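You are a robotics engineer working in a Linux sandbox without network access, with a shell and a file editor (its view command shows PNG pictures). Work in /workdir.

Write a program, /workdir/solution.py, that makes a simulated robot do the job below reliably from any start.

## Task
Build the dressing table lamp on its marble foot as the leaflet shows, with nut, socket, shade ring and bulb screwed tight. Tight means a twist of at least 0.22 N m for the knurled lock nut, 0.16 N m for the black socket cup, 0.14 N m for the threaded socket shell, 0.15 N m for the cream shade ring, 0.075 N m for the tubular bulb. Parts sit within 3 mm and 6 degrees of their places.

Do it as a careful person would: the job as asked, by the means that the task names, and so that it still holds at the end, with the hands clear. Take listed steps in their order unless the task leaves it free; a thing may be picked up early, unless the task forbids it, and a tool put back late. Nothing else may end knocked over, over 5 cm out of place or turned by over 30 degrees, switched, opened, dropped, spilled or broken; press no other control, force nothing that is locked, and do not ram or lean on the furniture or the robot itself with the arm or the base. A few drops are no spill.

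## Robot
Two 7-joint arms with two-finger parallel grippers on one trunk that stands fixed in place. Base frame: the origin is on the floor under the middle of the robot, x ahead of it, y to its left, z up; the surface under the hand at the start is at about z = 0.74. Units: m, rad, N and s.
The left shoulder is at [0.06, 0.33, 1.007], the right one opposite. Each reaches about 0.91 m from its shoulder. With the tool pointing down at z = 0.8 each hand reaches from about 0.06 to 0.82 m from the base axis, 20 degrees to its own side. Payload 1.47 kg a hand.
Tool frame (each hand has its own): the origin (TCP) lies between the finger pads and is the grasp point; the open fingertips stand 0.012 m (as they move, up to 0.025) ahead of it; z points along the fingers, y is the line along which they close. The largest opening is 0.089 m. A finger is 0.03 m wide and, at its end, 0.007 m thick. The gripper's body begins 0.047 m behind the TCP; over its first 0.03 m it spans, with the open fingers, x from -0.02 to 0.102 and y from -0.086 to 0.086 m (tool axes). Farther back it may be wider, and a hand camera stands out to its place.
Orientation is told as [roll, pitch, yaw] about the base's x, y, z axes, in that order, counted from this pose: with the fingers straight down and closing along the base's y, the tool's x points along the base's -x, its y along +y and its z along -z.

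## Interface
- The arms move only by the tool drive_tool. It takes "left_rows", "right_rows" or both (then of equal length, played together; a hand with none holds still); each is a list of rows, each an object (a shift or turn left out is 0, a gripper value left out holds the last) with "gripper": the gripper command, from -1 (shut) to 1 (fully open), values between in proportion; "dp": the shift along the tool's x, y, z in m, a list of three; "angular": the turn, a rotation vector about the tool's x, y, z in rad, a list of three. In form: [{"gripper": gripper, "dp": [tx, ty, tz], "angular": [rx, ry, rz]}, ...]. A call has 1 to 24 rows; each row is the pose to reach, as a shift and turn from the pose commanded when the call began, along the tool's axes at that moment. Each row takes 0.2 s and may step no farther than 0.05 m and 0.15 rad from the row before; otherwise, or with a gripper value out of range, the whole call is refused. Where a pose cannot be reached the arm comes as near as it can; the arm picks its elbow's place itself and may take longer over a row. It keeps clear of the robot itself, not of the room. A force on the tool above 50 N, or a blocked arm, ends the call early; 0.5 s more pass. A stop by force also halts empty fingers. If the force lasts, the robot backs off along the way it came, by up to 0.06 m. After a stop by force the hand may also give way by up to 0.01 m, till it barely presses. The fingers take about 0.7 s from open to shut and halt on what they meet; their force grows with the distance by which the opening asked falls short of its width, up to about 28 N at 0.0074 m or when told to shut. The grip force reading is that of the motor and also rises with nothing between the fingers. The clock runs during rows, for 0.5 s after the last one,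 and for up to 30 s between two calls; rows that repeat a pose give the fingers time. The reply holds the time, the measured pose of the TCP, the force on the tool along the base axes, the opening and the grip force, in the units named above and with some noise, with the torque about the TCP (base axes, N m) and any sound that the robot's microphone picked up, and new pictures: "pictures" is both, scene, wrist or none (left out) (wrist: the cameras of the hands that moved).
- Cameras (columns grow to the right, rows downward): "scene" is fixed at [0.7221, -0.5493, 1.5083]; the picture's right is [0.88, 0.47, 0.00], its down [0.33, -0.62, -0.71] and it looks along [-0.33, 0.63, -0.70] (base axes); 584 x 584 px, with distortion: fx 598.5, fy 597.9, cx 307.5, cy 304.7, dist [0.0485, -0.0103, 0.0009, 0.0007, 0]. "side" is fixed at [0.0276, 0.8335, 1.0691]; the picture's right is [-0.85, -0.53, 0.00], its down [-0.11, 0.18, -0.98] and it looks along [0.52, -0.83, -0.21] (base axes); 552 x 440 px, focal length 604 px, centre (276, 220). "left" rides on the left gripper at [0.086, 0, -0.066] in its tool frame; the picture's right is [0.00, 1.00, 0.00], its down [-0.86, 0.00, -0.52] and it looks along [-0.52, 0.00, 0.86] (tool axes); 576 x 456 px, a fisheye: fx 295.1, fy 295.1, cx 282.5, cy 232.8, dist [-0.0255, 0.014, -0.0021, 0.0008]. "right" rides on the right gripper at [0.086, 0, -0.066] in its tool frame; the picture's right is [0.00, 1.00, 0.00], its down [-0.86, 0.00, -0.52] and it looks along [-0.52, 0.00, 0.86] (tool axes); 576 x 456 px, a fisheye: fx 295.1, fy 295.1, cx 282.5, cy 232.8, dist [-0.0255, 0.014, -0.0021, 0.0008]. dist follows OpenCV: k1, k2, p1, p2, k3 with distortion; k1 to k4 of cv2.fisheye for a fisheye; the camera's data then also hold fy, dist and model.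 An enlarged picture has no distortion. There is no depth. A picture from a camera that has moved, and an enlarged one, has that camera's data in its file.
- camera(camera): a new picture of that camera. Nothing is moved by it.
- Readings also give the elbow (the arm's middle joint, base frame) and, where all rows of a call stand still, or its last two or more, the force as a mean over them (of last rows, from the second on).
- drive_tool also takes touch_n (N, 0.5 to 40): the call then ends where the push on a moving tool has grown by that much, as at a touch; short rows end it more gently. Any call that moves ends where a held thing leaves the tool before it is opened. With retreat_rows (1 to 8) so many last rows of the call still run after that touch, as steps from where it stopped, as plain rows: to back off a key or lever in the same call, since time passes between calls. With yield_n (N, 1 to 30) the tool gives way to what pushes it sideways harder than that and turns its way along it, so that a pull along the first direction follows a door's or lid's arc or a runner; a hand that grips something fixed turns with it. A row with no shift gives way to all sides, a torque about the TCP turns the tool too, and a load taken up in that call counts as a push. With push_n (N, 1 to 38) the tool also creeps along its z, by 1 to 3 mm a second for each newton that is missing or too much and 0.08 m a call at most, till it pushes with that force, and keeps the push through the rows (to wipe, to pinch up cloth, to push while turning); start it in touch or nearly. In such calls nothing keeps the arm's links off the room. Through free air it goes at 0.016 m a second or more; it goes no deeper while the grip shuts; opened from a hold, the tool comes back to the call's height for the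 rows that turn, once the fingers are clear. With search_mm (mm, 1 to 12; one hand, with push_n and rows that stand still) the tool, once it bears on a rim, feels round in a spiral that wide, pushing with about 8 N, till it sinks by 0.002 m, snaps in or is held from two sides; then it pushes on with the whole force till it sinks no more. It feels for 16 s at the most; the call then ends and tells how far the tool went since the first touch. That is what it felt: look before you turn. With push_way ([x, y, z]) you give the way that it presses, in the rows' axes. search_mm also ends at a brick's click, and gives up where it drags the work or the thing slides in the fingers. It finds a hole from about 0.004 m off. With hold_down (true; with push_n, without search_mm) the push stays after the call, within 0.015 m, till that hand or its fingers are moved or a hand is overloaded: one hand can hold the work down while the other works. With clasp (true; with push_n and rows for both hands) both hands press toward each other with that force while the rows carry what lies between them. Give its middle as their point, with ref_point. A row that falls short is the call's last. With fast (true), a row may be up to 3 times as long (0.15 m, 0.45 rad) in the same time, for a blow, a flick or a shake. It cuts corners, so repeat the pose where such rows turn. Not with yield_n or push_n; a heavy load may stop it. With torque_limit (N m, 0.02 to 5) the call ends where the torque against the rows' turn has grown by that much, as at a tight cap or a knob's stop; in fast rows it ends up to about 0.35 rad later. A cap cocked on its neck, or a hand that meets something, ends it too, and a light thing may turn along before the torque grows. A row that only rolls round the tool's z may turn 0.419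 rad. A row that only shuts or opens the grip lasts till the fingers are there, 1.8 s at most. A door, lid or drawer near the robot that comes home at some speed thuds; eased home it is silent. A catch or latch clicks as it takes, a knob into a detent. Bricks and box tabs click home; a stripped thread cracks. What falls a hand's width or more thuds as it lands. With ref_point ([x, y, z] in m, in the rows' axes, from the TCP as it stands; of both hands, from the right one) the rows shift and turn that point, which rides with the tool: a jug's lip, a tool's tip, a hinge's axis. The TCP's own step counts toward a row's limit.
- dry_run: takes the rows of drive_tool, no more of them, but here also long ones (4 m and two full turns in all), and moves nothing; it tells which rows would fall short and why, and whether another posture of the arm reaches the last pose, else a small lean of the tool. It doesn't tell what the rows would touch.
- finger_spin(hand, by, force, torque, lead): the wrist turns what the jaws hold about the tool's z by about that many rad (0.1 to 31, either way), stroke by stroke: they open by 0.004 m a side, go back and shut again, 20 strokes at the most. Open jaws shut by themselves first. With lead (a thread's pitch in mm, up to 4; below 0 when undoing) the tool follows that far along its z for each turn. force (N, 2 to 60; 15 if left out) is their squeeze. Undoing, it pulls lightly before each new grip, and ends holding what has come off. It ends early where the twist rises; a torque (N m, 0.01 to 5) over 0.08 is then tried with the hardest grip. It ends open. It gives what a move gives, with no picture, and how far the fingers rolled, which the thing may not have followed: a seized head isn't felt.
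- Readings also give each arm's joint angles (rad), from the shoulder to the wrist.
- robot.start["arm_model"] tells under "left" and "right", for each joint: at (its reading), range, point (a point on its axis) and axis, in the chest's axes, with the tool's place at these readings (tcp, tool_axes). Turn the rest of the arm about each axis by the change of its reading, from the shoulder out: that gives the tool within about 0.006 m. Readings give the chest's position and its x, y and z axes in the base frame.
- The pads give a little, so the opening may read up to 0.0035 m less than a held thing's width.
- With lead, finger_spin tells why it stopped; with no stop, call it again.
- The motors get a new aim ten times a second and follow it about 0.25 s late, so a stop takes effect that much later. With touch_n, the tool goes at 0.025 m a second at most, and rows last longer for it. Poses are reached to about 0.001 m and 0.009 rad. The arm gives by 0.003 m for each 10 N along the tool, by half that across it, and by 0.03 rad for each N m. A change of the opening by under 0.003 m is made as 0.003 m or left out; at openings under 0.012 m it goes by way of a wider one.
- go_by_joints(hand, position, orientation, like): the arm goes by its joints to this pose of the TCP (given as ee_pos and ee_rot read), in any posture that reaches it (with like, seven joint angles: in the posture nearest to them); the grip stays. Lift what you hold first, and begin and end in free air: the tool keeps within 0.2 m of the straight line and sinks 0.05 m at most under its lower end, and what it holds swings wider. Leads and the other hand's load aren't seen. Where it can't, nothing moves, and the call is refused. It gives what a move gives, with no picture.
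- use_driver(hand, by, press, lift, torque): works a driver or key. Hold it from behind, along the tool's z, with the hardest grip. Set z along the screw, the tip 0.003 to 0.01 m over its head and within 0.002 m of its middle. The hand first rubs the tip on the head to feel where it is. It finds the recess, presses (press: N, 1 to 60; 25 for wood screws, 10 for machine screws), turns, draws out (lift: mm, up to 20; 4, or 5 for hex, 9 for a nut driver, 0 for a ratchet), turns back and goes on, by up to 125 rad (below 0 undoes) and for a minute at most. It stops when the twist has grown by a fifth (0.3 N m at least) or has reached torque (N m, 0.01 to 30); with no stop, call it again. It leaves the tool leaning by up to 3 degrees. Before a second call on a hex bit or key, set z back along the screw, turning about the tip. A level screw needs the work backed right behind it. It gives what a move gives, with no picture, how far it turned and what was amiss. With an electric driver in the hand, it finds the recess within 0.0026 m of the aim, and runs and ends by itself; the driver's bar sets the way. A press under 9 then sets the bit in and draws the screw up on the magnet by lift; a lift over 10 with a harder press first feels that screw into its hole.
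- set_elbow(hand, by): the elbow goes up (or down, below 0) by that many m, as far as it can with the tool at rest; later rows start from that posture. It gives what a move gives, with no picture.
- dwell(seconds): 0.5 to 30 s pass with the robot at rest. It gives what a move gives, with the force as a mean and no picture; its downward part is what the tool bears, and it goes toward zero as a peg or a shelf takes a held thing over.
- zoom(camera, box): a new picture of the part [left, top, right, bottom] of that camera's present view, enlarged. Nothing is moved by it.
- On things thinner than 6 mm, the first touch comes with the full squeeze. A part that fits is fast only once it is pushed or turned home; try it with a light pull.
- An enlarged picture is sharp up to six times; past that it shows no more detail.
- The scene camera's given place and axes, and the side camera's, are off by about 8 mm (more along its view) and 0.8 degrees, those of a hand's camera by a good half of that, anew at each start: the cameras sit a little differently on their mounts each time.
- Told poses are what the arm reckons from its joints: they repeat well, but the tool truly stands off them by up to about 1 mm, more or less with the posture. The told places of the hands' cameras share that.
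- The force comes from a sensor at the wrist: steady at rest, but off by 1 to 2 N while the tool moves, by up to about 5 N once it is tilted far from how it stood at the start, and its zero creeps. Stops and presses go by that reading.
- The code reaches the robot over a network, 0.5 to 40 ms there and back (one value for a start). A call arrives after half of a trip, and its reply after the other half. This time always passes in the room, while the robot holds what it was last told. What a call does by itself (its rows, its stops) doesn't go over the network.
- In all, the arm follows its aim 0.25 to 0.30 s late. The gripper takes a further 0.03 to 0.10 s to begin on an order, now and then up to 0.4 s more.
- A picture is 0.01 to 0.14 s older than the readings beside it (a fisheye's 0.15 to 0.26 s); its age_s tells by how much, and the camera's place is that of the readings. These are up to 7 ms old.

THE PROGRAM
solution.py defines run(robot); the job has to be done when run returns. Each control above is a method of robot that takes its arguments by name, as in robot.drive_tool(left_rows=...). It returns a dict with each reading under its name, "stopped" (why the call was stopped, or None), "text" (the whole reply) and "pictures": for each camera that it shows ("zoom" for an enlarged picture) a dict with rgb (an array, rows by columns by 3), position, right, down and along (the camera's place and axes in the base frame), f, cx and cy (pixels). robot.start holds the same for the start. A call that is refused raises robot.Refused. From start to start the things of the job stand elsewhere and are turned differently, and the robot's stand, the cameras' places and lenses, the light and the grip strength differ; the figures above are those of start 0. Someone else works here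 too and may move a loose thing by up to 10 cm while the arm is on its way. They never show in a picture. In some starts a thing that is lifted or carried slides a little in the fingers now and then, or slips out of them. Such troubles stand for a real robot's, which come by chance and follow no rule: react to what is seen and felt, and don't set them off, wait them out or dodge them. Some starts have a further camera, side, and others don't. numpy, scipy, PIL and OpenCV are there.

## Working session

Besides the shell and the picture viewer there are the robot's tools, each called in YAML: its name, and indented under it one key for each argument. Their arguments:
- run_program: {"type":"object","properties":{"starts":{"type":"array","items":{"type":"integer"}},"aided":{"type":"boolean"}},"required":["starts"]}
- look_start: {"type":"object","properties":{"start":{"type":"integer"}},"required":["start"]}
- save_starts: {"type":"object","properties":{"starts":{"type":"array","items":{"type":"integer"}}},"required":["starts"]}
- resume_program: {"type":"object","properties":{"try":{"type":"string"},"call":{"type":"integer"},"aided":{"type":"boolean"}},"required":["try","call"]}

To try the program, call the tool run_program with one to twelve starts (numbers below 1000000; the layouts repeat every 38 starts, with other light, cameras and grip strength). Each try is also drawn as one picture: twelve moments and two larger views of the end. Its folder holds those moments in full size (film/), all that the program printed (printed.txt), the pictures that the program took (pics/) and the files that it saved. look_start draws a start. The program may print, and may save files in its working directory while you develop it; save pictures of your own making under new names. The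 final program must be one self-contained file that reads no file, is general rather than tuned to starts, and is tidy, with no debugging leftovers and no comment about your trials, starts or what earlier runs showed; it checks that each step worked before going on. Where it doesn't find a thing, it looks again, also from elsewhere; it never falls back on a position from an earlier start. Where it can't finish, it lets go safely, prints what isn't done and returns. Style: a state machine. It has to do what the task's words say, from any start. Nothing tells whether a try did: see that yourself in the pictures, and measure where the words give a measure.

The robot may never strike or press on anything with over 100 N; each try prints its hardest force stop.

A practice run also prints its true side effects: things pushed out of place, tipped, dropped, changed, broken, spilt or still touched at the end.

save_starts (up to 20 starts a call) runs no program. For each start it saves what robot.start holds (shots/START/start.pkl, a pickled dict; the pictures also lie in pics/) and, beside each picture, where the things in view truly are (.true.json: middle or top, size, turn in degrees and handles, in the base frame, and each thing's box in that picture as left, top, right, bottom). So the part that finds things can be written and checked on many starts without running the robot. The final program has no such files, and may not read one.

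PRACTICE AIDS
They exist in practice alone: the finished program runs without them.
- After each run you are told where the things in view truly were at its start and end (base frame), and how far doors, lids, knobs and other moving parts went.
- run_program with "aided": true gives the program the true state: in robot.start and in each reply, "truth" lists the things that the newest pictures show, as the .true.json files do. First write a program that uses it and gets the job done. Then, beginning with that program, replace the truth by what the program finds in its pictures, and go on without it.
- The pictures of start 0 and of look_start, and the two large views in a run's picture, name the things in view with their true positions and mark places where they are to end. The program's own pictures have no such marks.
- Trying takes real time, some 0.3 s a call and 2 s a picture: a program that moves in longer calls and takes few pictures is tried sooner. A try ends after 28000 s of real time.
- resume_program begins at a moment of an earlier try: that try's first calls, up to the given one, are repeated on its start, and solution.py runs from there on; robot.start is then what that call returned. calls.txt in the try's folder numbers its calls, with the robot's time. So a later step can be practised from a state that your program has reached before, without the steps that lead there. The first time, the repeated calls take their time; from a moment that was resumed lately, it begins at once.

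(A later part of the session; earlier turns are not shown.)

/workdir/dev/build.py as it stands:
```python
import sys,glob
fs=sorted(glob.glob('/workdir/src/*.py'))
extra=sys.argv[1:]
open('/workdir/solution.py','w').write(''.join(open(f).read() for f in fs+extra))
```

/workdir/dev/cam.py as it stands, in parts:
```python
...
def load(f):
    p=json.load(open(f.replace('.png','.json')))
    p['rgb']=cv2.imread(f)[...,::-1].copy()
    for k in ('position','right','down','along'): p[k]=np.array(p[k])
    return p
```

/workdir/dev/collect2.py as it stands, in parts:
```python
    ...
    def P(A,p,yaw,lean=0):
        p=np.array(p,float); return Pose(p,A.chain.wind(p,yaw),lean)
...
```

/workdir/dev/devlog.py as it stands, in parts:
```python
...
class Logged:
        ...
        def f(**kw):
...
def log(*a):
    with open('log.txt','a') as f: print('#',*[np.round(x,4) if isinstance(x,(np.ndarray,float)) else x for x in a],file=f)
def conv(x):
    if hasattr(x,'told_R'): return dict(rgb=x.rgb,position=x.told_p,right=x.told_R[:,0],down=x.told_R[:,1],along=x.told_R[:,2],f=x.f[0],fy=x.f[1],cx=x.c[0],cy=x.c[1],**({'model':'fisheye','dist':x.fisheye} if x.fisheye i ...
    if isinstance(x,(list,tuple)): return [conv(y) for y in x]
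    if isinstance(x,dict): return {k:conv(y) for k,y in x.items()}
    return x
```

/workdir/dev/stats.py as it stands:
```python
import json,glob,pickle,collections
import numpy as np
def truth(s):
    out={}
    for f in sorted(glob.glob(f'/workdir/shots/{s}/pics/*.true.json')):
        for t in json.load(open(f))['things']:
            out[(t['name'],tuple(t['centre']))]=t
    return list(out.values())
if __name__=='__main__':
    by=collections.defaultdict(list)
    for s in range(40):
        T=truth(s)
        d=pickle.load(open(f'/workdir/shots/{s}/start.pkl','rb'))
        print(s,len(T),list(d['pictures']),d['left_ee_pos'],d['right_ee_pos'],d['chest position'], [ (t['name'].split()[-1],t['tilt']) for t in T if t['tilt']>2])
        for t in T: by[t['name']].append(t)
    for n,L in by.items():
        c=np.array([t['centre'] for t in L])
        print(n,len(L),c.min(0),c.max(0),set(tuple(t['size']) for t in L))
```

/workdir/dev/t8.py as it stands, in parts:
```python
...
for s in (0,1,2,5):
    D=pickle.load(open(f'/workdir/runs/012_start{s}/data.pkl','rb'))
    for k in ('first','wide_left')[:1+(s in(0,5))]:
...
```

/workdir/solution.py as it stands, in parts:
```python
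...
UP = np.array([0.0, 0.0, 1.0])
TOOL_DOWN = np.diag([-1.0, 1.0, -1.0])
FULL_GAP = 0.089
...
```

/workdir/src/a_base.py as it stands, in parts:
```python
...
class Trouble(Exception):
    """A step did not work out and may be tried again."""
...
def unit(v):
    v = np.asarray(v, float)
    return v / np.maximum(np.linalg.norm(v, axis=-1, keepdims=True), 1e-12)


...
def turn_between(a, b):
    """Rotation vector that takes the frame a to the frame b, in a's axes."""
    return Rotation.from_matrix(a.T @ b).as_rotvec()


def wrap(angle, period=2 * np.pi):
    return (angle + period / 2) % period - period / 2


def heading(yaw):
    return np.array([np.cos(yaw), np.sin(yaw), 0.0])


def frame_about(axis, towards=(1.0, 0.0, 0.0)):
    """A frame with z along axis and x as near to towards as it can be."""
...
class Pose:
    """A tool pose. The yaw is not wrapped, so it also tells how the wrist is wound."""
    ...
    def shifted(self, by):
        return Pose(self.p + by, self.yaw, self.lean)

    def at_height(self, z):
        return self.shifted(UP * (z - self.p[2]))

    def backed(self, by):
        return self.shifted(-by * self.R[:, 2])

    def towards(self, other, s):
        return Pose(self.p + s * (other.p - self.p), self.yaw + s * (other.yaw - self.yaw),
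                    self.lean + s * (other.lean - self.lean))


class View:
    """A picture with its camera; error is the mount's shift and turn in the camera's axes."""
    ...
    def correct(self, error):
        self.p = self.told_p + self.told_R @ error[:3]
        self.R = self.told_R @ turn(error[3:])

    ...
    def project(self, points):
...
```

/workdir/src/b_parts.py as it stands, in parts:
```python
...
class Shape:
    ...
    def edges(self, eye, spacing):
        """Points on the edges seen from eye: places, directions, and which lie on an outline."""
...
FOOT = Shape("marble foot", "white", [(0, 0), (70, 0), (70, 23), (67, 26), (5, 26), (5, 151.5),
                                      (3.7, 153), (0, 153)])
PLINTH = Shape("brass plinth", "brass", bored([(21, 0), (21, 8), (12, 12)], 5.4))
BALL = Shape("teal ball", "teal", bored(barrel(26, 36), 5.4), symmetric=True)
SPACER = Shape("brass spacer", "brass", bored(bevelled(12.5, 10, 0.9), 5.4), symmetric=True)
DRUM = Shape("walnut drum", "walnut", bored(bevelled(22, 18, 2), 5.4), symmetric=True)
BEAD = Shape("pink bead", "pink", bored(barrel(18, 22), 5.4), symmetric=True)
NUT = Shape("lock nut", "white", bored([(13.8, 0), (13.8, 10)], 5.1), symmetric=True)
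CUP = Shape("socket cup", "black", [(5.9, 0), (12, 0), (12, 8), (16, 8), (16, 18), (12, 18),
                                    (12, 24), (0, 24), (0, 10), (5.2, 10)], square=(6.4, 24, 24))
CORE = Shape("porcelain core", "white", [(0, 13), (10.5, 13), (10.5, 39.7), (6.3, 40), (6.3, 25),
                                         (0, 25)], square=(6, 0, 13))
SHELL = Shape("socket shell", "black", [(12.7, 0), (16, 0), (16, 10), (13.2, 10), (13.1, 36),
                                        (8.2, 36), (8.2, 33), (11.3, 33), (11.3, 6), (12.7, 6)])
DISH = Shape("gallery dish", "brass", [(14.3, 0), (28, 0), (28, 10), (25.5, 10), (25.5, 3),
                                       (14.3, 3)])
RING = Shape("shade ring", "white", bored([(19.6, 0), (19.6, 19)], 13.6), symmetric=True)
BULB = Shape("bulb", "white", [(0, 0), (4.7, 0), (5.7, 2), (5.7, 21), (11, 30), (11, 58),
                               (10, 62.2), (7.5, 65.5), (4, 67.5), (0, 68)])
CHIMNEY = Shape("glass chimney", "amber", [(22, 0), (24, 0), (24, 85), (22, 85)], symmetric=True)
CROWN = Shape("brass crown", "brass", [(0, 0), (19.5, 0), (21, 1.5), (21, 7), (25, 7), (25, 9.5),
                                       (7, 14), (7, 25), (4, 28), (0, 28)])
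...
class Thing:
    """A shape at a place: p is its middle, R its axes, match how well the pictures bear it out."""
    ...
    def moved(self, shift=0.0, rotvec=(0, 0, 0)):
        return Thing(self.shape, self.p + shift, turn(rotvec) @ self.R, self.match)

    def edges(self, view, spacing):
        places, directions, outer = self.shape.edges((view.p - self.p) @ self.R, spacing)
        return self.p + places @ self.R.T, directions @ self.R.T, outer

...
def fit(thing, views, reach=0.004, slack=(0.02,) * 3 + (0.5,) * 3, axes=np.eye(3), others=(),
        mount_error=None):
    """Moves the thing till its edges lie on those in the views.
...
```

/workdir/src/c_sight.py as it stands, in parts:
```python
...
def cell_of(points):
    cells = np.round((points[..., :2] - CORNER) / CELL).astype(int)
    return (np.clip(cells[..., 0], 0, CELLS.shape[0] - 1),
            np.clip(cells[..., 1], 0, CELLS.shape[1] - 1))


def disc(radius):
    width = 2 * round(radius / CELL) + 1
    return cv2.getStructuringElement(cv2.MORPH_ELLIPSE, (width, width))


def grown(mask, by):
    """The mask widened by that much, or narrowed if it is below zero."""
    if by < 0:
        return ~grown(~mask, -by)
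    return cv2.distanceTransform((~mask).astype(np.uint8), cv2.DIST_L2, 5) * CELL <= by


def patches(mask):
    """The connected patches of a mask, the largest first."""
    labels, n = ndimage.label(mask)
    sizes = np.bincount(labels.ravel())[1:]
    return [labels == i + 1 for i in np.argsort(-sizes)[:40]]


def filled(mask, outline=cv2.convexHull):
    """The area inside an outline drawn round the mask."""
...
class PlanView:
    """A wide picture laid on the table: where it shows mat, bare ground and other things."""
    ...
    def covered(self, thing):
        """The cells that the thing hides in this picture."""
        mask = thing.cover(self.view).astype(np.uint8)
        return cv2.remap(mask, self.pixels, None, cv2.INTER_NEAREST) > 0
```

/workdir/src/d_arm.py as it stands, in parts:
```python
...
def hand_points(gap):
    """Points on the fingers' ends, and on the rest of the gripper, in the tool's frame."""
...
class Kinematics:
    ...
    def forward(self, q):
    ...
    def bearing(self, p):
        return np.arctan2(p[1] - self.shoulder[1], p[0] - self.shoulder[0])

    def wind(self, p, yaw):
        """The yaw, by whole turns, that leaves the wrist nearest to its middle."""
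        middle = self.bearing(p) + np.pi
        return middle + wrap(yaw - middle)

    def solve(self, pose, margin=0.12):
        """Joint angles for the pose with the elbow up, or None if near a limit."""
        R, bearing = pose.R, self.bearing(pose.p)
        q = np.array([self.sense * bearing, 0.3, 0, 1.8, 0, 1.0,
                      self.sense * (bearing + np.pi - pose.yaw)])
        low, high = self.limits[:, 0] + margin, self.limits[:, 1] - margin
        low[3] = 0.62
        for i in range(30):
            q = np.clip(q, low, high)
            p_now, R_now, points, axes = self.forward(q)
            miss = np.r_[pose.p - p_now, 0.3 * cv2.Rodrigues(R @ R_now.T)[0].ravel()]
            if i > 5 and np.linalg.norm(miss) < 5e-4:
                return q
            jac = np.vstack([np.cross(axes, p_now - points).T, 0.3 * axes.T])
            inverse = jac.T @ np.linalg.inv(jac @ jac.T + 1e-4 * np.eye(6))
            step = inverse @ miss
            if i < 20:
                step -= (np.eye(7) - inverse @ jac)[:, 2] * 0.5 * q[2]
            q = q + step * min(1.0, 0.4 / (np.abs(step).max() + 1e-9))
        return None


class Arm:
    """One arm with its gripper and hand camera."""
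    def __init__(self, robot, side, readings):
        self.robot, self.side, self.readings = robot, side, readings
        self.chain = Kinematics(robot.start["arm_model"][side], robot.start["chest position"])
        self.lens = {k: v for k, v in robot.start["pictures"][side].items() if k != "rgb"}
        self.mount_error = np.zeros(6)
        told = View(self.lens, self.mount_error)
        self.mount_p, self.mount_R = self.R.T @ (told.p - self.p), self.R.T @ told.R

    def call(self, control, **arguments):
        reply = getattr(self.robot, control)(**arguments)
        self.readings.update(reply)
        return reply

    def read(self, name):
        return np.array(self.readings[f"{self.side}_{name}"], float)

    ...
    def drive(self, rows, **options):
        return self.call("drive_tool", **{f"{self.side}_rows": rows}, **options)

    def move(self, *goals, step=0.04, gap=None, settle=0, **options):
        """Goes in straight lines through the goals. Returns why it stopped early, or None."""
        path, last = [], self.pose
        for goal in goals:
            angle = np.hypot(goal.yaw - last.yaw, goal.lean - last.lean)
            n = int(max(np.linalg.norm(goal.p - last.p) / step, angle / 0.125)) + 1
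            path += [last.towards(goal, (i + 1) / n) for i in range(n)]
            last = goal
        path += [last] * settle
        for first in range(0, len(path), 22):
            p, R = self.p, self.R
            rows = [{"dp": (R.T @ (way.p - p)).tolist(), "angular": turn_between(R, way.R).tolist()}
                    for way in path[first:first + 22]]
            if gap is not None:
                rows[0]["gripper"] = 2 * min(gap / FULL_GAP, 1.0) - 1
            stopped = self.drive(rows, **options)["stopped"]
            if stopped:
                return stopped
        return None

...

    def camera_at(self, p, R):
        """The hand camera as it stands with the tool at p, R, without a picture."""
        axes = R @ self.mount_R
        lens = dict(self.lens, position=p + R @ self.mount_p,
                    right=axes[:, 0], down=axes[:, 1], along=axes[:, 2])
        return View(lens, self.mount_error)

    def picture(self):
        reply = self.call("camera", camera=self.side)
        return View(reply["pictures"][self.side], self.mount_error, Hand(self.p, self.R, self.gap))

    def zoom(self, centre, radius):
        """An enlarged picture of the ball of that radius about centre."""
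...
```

View /workdir/dev/m1.png

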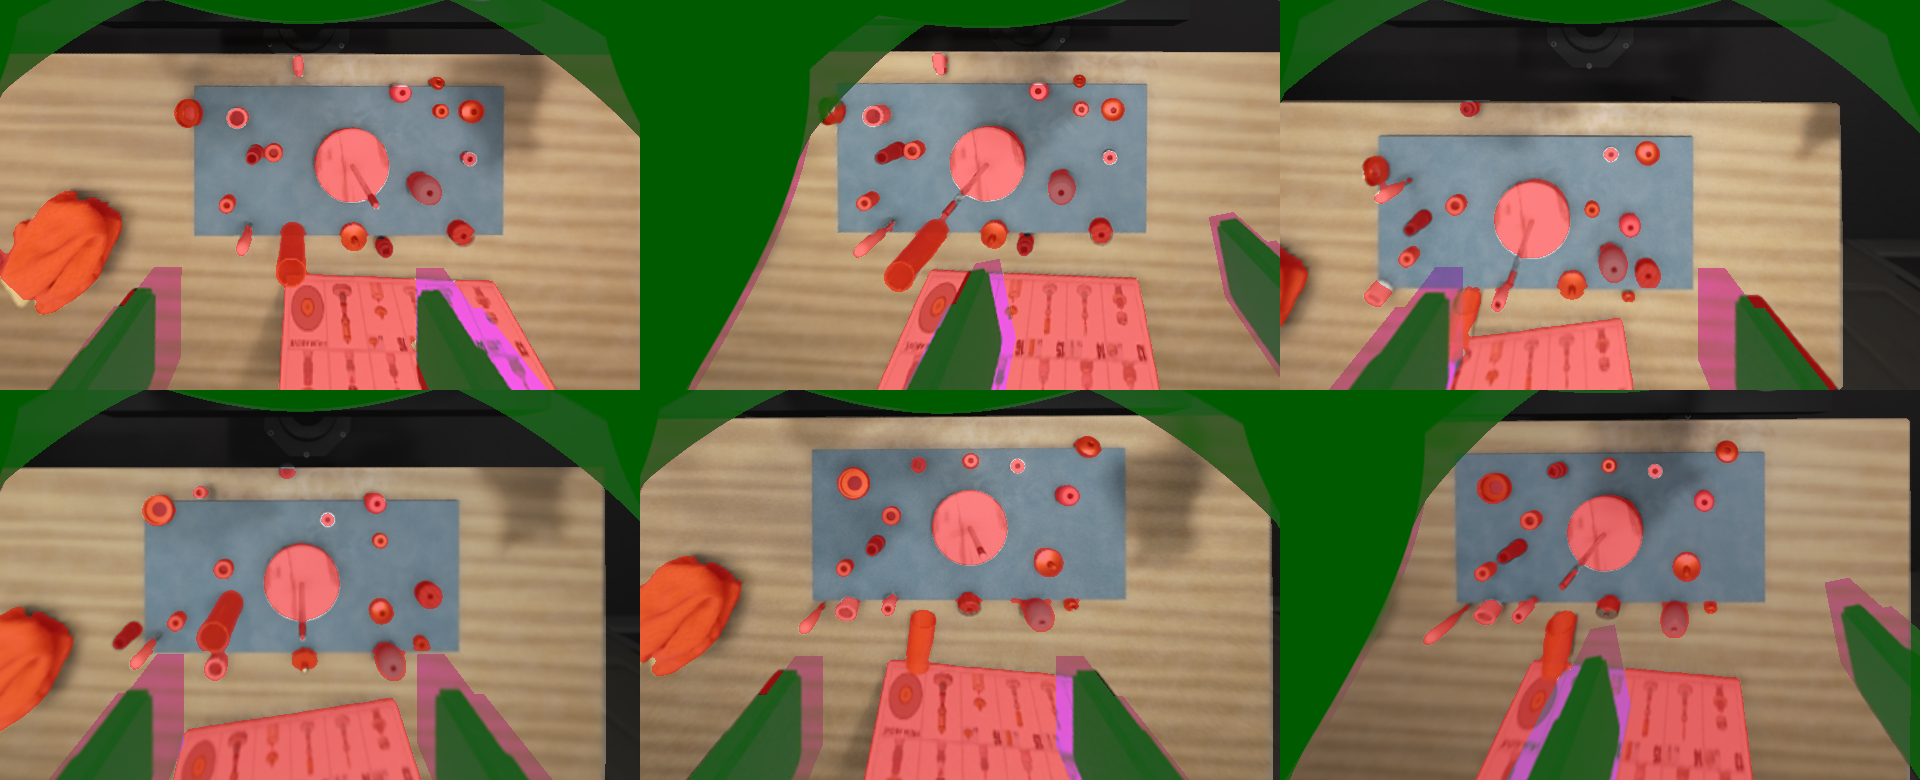

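```bash
cd /workdir && cat > src/c_tell.py <<'EOF'


# ---------------------------------------------------------------- telling things apart

def axes_at(*tilts):
    """Directions about 15 degrees apart at these tilts (degrees)."""
    return [np.sin(tilt) * heading(yaw) + np.cos(tilt) * UP for tilt in np.radians(tilts)
            for yaw in np.linspace(0, 2 * np.pi, 1 + int(24 * np.sin(tilt)), endpoint=False)]


@lru_cache(maxsize=None)
def sketch(shape, slant, distance):
    eye = distance * np.array([np.sin(slant), 0, np.cos(slant)])
    return shape.edges(eye, max(0.002, shape.size / 12))


def resting(thing, eye, ground):
    """The thing, slid along the line of sight till it rests on the ground."""
    sight = (eye - thing.p) / (eye - thing.p)[2]
    for _ in range(2):
        points = thing.points
        thing = thing.moved(sight * np.max(ground[cell_of(points)] - points[:, 2]))
    return thing


class Search:
    """Slides sketches of shapes over a picture's edges, up to span from a point."""

    PIXEL = 0.0009
    WAYS = 8

    def __init__(self, view, point, span, size):
        self.eye, self.point = view.p, point
        self.far = np.linalg.norm(point - view.p)
        self.axes = frame_about(unit(point - view.p))
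        self.span, self.size = int(span / self.PIXEL), int(1.3 * size / self.PIXEL)
        half = self.span + self.size
        grid = (np.moveaxis(np.indices((4 * half + 1,) * 2), 0, -1) / 2 - half) * self.PIXEL
        tones = cv2.remap(view.tones, view.project(point + grid @ self.axes[:, :2].T).astype(
            np.float32), None, cv2.INTER_LINEAR, borderMode=cv2.BORDER_REPLICATE)
        du, dv = np.gradient(cv2.GaussianBlur(tones, (0, 0), 0.8), axis=(0, 1))
        maps = []
        for way in np.arange(self.WAYS) * np.pi / self.WAYS:
            across = np.sum((dv * np.cos(way) - du * np.sin(way)) ** 2, axis=2)
            along = np.sum((du * np.cos(way) + dv * np.sin(way)) ** 2, axis=2)
            strength = (across / (across + 0.04 ** 2 + 4 * along)).astype(np.float32)
            maps.append(cv2.GaussianBlur(strength, (0, 0), 1.5)[::2, ::2])
        self.windows = np.lib.stride_tricks.sliding_window_view(
            np.array(maps), (2 * self.span + 1,) * 2, axis=(1, 2))

    def place(self, shape, axis):
        """Where the shape fits best with its axis that way."""
        back = -self.axes[:, 2]
        R = frame_about(axis, back)
        rise = MAT_Z - np.min(shape.points @ R[2]) - self.point[2]
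        far = self.far - rise / back[2]
        slant = np.arccos(np.clip(axis @ back, -1, 1))
        places, directions, outer = sketch(shape, round(slant * 16) / 16,
                                           1.25 ** round(np.log(far) / np.log(1.25)))
        places, directions = (v @ R.T @ self.axes for v in (places, directions))
        at = places[:, :2] / (far + places[:, 2:]) * self.far / self.PIXEL
        u, v = np.clip(np.round(at).astype(int) + self.size, 0, 2 * self.size).T
        way = np.round(np.arctan2(directions[:, 1], directions[:, 0]) * self.WAYS / np.pi)
        weight = np.where(outer, 1, 0.5).astype(np.float32)
        scores = np.tensordot(weight / weight.sum(), self.windows[way.astype(int) % self.WAYS, u, v], 1)
        shift = (np.array(np.unravel_index(scores.argmax(), scores.shape)) - self.span) * self.PIXEL
        p = self.eye + self.axes @ np.r_[shift, self.far] * far / self.far
        return Thing(shape, p, R, float(scores.max()))
EOF
cat > src/e_bench.py <<'EOF'


# ---------------------------------------------------------------- what stands where

class Relief:
    """The heights that a hand has to keep above; things count as wider by the margin."""

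    def __init__(self, ground, heights, margin):
        self.close = np.maximum(cv2.dilate(ground, disc(0.002)), cv2.dilate(heights, disc(margin)))
        self.near = cv2.dilate(self.close, disc(0.006)) + 0.003
        self.far = cv2.dilate(self.near, np.ones((19, 19), np.uint8)) + 0.018
        self.arm_room = cv2.dilate(self.near, np.ones((45, 45), np.uint8)) + 0.05

    @staticmethod
    def above(points, heights):
        return bool(np.all(points[:, 2] > heights[cell_of(points)]))

    def clears(self, pose, gap):
        """Whether the hand fits there, and so may come straight down to there."""
        fingers, rest = hand_points(round(gap, 3))
        R = pose.R
        return (self.above(pose.p + fingers @ R.T, self.close)
                and self.above(pose.p + rest @ R.T, self.near))

    def clears_arm(self, chain, q):
        p, R, joints, _ = chain.forward(q)
        links = np.linspace([joints[3], joints[4], joints[6]],
                            [joints[4], joints[6], p - 0.19 * R[:, 2]], 6)
        return self.above(links.reshape(-1, 3), self.arm_room)

    def passes(self, chain, q, points):
        """Whether the arm, and these points of the tool's frame, have room to swing by."""
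        p, R, _, _ = chain.forward(q)
        return self.above(p + points @ R.T, self.far) and self.clears_arm(chain, q)

    def admits(self, chain, pose, gap):
        """Whether the arm reaches the pose and has room there."""
        q = chain.solve(pose) if self.clears(pose, gap) else None
        return q is not None and self.clears_arm(chain, q)


class Bench:
    """The table with its mat, the loose things, and the lamp from its foot upwards."""

    def __init__(self, shoulders):
        self.shoulders = shoulders
        self.things, self.lamp = [], []
        self.mat, self.table, self.bare = np.zeros((3, *CELLS.shape[:2]), bool)
        self.bulky = self.mat.copy()

    def take_in(self, plan):
        self.mat = filled(self.mat | plan.mat, lambda cells: cv2.boxPoints(cv2.minAreaRect(cells)))
        self.table |= plan.table
        self.bare |= plan.bare
        clutter = self.table & ~self.bare & ~self.mat
        self.bulky = clutter & grown(grown(clutter, -0.035), 0.05)

    @property
    def ground(self):
        return np.where(self.mat, MAT_Z, TABLE_Z).astype(np.float32)

    @property
    def middle(self):
        return np.r_[CELLS[self.mat].mean(axis=0), MAT_Z]

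    def heights(self, without=()):
        """Bulky things count as slopes that rise away from the robot, as the leaflet does."""
        slope = np.minimum(1.5 * CELL * np.cumsum(self.bulky, axis=0), 0.27)
        heights = (TABLE_Z + np.where(self.bulky, 0.008 + slope, 0)).astype(np.float32)
        pieces = [piece for thing in self.things + self.lamp if thing not in without
                  for piece in thing.pieces]
        for piece in sorted(pieces, key=lambda piece: piece[:, 2].max()):
            corners = np.round((piece[:, 1::-1] - CORNER[::-1]) / CELL * 8).astype(np.int32)
            cv2.fillConvexPoly(heights, cv2.convexHull(corners), piece[:, 2].max(), shift=3)
        for shoulder in self.shoulders:
            heights[np.linalg.norm(CELLS - shoulder[:2], axis=2) < 0.08] = shoulder[2] + 0.06
        return heights

    def relief(self, without=(), margin=0.004):
        return Relief(self.ground, self.heights(without), margin)
EOF
python3 - <<'EOF'
s=open('src/d_arm.py').read()
s=s.replace('''        self.mount_error = np.zeros(6)
''','''        self.mount_error = np.zeros(6)
        self.load = None
        outwards = np.sign(self.chain.shoulder[1])
        self.home = self.chain.pose_at(np.array([0.3, 0.52 * outwards, 1.1]), np.pi)
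''')
a=s.index('    def wind('); b=s.index('    def solve(')
s=s[:a]+'''    def pose_at(self, p, yaw, lean=0.0):
        """The pose with that yaw, by whole turns, which leaves the wrist nearest to its middle."""
        middle = self.bearing(p) + np.pi
        return Pose(p, middle + wrap(yaw - middle), lean)

'''+s[b:]
s=s.replace('''        reply = getattr(self.robot, control)(**arguments)
        self.readings.update(reply)
''','''        try:
            reply = getattr(self.robot, control)(**arguments)
        except self.robot.Refused as refusal:
            raise Trouble(f"{control} was refused: {refusal}") from None
        self.readings.update(reply)
''')
a=s.index('    def move('); b=s.index('    def camera_at(')
s=s[:a]+'''    def move(self, goal, step=0.04, **options):
        """Goes straight to the goal. Returns whether a touch that was asked for stopped it."""
        start = self.pose
        angle = np.hypot(goal.yaw - start.yaw, goal.lean - start.lean)
        n = int(max(np.linalg.norm(goal.p - start.p) / step, angle / 0.125)) + 1
        path = [start.towards(goal, (i + 1) / n) for i in range(n)]
        for first in range(0, n, 24):
            p, R = self.p, self.R
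            rows = [{"dp": (R.T @ (way.p - p)).tolist(), "angular": turn_between(R, way.R).tolist()}
                    for way in path[first:first + 24]]
            stopped = self.drive(rows, **options)["stopped"]
            if stopped and "as much as was asked" in stopped:
                return True
            if stopped:
                raise Trouble(stopped)
        if np.linalg.norm(goal.p - self.p) > 0.006:
            raise Trouble(f"the {self.side} arm fell short")
        return False

    def set_gap(self, gap):
        self.drive([{"gripper": 2 * min(gap / FULL_GAP, 1.0) - 1}])

    def swing(self, pose):
        """Goes to the pose by the joints, into the easy posture."""
        angles = Rotation.from_matrix(pose.R @ TOOL_DOWN).as_euler("xyz")
        stopped = self.call("go_by_joints", hand=self.side, position=pose.p.tolist(),
                            orientation=angles.tolist(),
                            like=self.chain.solve(pose).tolist())["stopped"]
        if stopped:
            raise Trouble(stopped)

    def route(self, goal, relief):
        """Poses over the start, on the way and over the goal, as low as leaves room."""
        start = self.pose
        points = np.vstack([*hand_points(round(self.gap, 3)),
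                            *([self.load.points] if self.load else [])])

        def is_free(a, b):
            way = np.linspace(a, b, int(np.abs(a - b).max() / 0.04) + 2)
            return all(relief.passes(self.chain, q, points) for q in way)

        def over(pose):
            for rise in np.arange(0, 0.36, 0.025):
                raised = pose.shifted(UP * rise)
                q = self.chain.solve(raised)
                if q is not None and relief.passes(self.chain, q, points):
                    yield raised, q

        first, last = list(over(start)), list(over(goal))
        drift = self.read("joint angles") - first[0][1] if first else 0
        if np.abs(drift).max() > 0.5:
            first = [(pose, q + drift) for pose, q in first]
        pairs = sorted(product(first, last), key=lambda pair: (
            max(pair[0][0].p[2], pair[1][0].p[2]), -min(pair[0][0].p[2], pair[1][0].p[2])))
        for (a, qa), (b, qb) in pairs:
            if is_free(qa, qb):
                return [a, b]
        halfway = start.towards(goal, 0.5)
        for inwards in (0.0, 0.2, 0.4):
            via = halfway.shifted(inwards * (self.chain.shoulder - halfway.p)).at_height(1.16)
            q = self.chain.solve(via)
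            ends = [next((pose for pose, at in poses if is_free(at, q)), None)
                    for poses in (first, last) if q is not None]
            if ends and all(ends):
                return [ends[0], via, ends[1]]
        raise Trouble(f"no free way for the {self.side} arm")

    def travel(self, goal, relief):
        first, *rest = self.route(goal, relief)
        if first.p[2] > self.p[2] + 0.005:
            self.move(first)
        for pose in rest:
            self.swing(pose)
        self.move(goal)

'''+s[b:]
open('src/d_arm.py','w').write(s)
EOF
cat > src/f_plans.py <<'EOF'


# ---------------------------------------------------------------- planning

def around(yaw, step=np.pi / 12):
    """Yaws all round, the nearest first."""
    return yaw + np.array(sorted(np.arange(-np.pi, np.pi, step), key=abs))


def viewpoints(arm, target, distance, yaws, leans, relief, hidden_by=None):
    """Poses from which the hand looks at the target, the most wanted first."""
    for lean, yaw in product(leans, yaws):
        pose = arm.chain.pose_at(target, yaw, lean).backed(distance)
        sight = np.linspace(target, pose.p + pose.R @ arm.mount_p, 50)[4:]
        if hidden_by is not None and not hidden_by.above(sight, hidden_by.near):
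            continue
        if relief.admits(arm.chain, pose, FULL_GAP):
            yield pose
EOF
cat > dev/collect3.py <<'EOF'

import sys,pickle,os
sys.path.insert(0,'/workdir/dev')
from devlog import *
from stats import truth as _truth
def run(robot):
    s=int(os.getcwd().split('start')[-1]); T=_truth(s%38)
    robot=Logged(robot); rd=dict(robot.start); D={'start':s}
    arms=L,R=Arm(robot,'left',rd),Arm(robot,'right',rd)
    def cv(v): return dict(conv(v),hand=(v.blockers[0].p,v.blockers[0].R,v.blockers[0].gap))
    for A in arms:
        A.move(A.pose.at_height(1.1)); A.swing(A.home)
    R.swing(R.chain.pose_at(np.array([0.38,-0.04,1.12]),0)); R.move(R.pose)
    v=R.picture(); D['first']=cv(v); P=PlanView(v); B=Bench([A.chain.shoulder for A in arms]); B.take_in(P)
    seed=np.r_[CELLS[patches(grown(P.odd&P.mat,-0.05))[0]].mean(0),MAT_Z]
    seed=seed+(v.p-seed)*0.026/(v.p-seed)[2]
    def find_foot(z,seed):
        best=Search(z,seed+UP*0.05,0.04,FOOT.size).place(FOOT,UP)
        return fit(best,[z],0.004,slack=(0.02,0.02)+(1e-5,)*4)
    z=R.zoom(seed+UP*0.05,0.14); D['first_zoom']=cv(z); F=find_foot(z,seed); log('foot',F.p,F.match); B.lamp=[F]
    B2=Bench(B.shoulders)
    for A,sg in((R,-1),(L,1)):
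        rel=B.relief(); cal=[]; seen=[]
        mid=A.chain.bearing(F.p)+np.pi
        for dy,lean in((-2.3,0),(-1.2,0.45),(-0.75,0),(0.75,0),(1.2,-0.45),(2.3,0))[::-sg]:
            pose=next(viewpoints(A,F.p,0.15,around(mid+dy)[:5],(lean,lean/2,0),rel),None)
            if pose is None: log('no cal pose',dy,lean); continue
            A.travel(pose,rel); z=A.zoom(F.p,0.115); cal.append(z); seen.append(find_foot(z,F.p-UP*0.05))
        log('seen',[np.round(f.p[:2],4).tolist()+[round(f.match,2)] for f in seen])
        rows=np.vstack([np.hstack([np.eye(2),-(v.R-np.outer((f.p-v.p)/(f.p-v.p)[2],v.R[2]))[:2]]) for v,f in zip(cal,seen)]+[0.1*np.eye(5)[2:]])
        x=np.linalg.lstsq(rows,np.r_[np.concatenate([f.p[:2] for f in seen]),0,0,0],rcond=None)[0]
        A.mount_error[:3]=x[2:]; [v.correct(A.mount_error) for v in cal]; F=Thing(FOOT,np.r_[x[:2],MAT_Z+FOOT.height/2])
        for reach in(0.008,0.002): F=fit(F,cal,reach,slack=(0.02,0.02)+(1e-5,)*4,mount_error=A.mount_error)
        log('cal',x,F.p,F.match,A.mount_error); D['cal_'+A.side]=[cv(v) for v in cal]; D['err_'+A.side]=A.mount_error.copy(); D['foot_'+A.side]=F.p; B.lamp=B2.lamp=[F]
        pose=next(viewpoints(A,B.middle+[-0.06,0.14*sg,0],0.37,around(0),(0,),rel))
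        A.travel(pose,rel); v=A.picture(); D['wide_'+A.side]=cv(v); P=PlanView(v); B2.take_in(P)
        D['zooms_'+A.side]=zs=[]
        left=P.odd&~grown(B2.bulky,0.006)&~grown(P.covered(F),0.006)&grown(B2.mat,0.16)
        depth=cv2.distanceTransform(left.astype(np.uint8),cv2.DIST_L2,5)*CELL
        while depth.max()>0.006:
            c=CELLS[np.unravel_index(depth.argmax(),depth.shape)]; depth[np.linalg.norm(CELLS-c,axis=2)<0.035]=0
            seed=np.r_[c,MAT_Z]
            if (c[1]-F.p[1])*sg>-0.15: zs.append((seed,cv(A.zoom(seed,0.075))))
        B.things=[Thing(SHP[t['name'].split()[-1]],np.array(t['centre'])) for t in T if 'lamp' not in t['name']]
        D['close_'+A.side]=cs=[]
        for t,th in zip([t for t in T if 'lamp' not in t['name']],B.things):
            if (th.p[1]-F.p[1])*sg<0 or not(t['tilt'] or th.shape in(CUP,CORE,NUT,DRUM)): continue
            rel=B.relief(); hid=B.relief(without=[th]); vs=[]; yaw=A.chain.bearing(th.p)+np.pi-0.8
            for leans in((0.35,0,-0.4),(0,-0.4)):
                pose=next(viewpoints(A,th.p,0.1,around(yaw),leans,rel,hid),None)
                if pose is None: log('no look',t['name']); continue
                try: A.travel(pose,rel)
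                except Trouble as e: log('TROUBLE',e); continue
                vs.append(cv(A.zoom(th.p,th.shape.size+0.015))); yaw=pose.yaw+1.57
            cs.append((t,vs))
        A.travel(A.home,B.relief())
    pickle.dump(D,open('data.pkl','wb'))
SHP={'plinth':PLINTH,'ball':BALL,'spacer':SPACER,'drum':DRUM,'bead':BEAD,'nut':NUT,'cup':CUP,'core':CORE,'shell':SHELL,'dish':DISH,'ring':RING,'bulb':BULB,'chimney':CHIMNEY,'crown':CROWN}
EOF
python3 dev/build.py dev/collect3.py
cat > dev/t9.py <<'EOF'
from S import *
D=pickle.load(open(f'/workdir/runs/012_start0/data.pkl','rb'))
for p in D['cal_left']:
    v=View(p,np.zeros(6)); t=time.time()
    b=Search(v,D['foot']+[0.02,-0.015,0.076],0.04,FOOT.size).place(FOOT,UP); f=fit(b,[v],0.004,slack=(0.02,0.02)+(1e-5,)*4); print(b.p,b.match,f.p,f.match,time.time()-t)
st=pickle.load(open('/workdir/shots/0/start.pkl','rb'))
class Rb: start=st
A=Arm(Rb,'right',dict(st)); B=Bench([A.chain.shoulder]); B.lamp=[f]; t=time.time(); rel=B.relief(); print(time.time()-t)
print(A.chain.solve(A.home)); t=time.time(); print(A.route(A.home,rel),time.time()-t)
pose=next(viewpoints(A,f.p,0.15,around(2),(0.45,),rel)); t=time.time(); print(pose,A.route(pose,rel),time.time()-t)
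EOF
cd dev && python3 t9.py
```

```text
[0.4406 0.0659 0.8147] 0.2463635504245758 [0.4415 0.0672 0.8147] 0.3543652314115005 0.32961368560791016
[0.4512 0.0648 0.8274] 0.463744193315506 [0.4479 0.068  0.8274] 0.8133941790683319 0.2761836051940918
[0.4495 0.0575 0.828 ] 0.4697945713996887 [0.4453 0.0611 0.828 ] 0.803711092324427 0.268268346786499
[0.4404 0.063  0.8145] 0.3161888122558594 [0.4391 0.0631 0.8145] 0.46117233827907844 0.27329230308532715
[0.4536 0.0648 0.8174] 0.30179959535598755 [0.4473 0.0654 0.8174] 0.5254134073031701 0.2761714458465576
[0.4441 0.0599 0.8246] 0.5132926106452942 [0.4403 0.0631 0.8246] 0.5944529675751438 0.2693758010864258
0.009261131286621094
[-0.6699 -0.5735 -0.0001  2.1805  0.      1.5346 -0.6699]
[Pose(p=array([ 0.3815, -0.0874,  1.0985]), yaw=np.float64(6.286185307179586), lean=np.float64(2.7446833655388405e-22)), Pose(p=array([ 0.3 , -0.52,  1.1 ]), yaw=np.float64(3.141592653589793), lean=0.0)] 0.07802295684814453
Pose(p=array([0.4674, 0.0038, 0.9597]), yaw=np.float64(2.0000000000000018), lean=0.45) [Pose(p=array([ 0.3815, -0.0874,  1.0735]), yaw=np.float64(6.286185307179586), lean=np.float64(2.7446833655388405e-22)), Pose(p=array([0.4674, 0.0038, 1.0597]), yaw=np.float64(2.0000000000000018), lean=0.45)] 0.08427715301513672
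```

```bash
cd /workdir && python3 - <<'EOF'
s=open('dev/collect3.py').read()
s=s.replace('''        return fit(best,[z],0.004,slack=(0.02,0.02)+(1e-5,)*4)''','''        best=resting(best,z.p,np.full(CELLS.shape[:2],MAT_Z)); sight=unit(z.p-best.p)
        return max((fit(best.moved(sight*d),[z],0.004,slack=(0.02,)*3+(1e-5,)*3) for d in(-0.012,0,0.012)),key=lambda t:t.match)''')
a=s.index("        rows=np.vstack"); b=s.index("        for reach in")
s=s[:a]+'''        rows=np.vstack([np.hstack([np.eye(3)[:,:2],-v.R]) for v in cal]); top=MAT_Z+FOOT.height/2
        x=np.linalg.lstsq(rows,np.concatenate([f.p-UP*top for f in seen]),rcond=None)[0]
        A.mount_error[:3]=x[2:]; [v.correct(A.mount_error) for v in cal]; F=Thing(FOOT,np.r_[x[:2],top])
'''+s[b:]
s=s.replace("np.round(f.p[:2],4)","np.round(f.p,4)").replace("log('foot',F.p,F.match); B.lamp=[F]","log('foot',F.p,F.match); F=resting(F,z.p,B.ground); B.lamp=[F]").replace("for reach in(0.008,0.002)","for reach in(0.004,0.002)")
open('dev/collect3.py','w').write(s)
EOF
python3 dev/build.py dev/collect3.py
```

```text
(no output)
```

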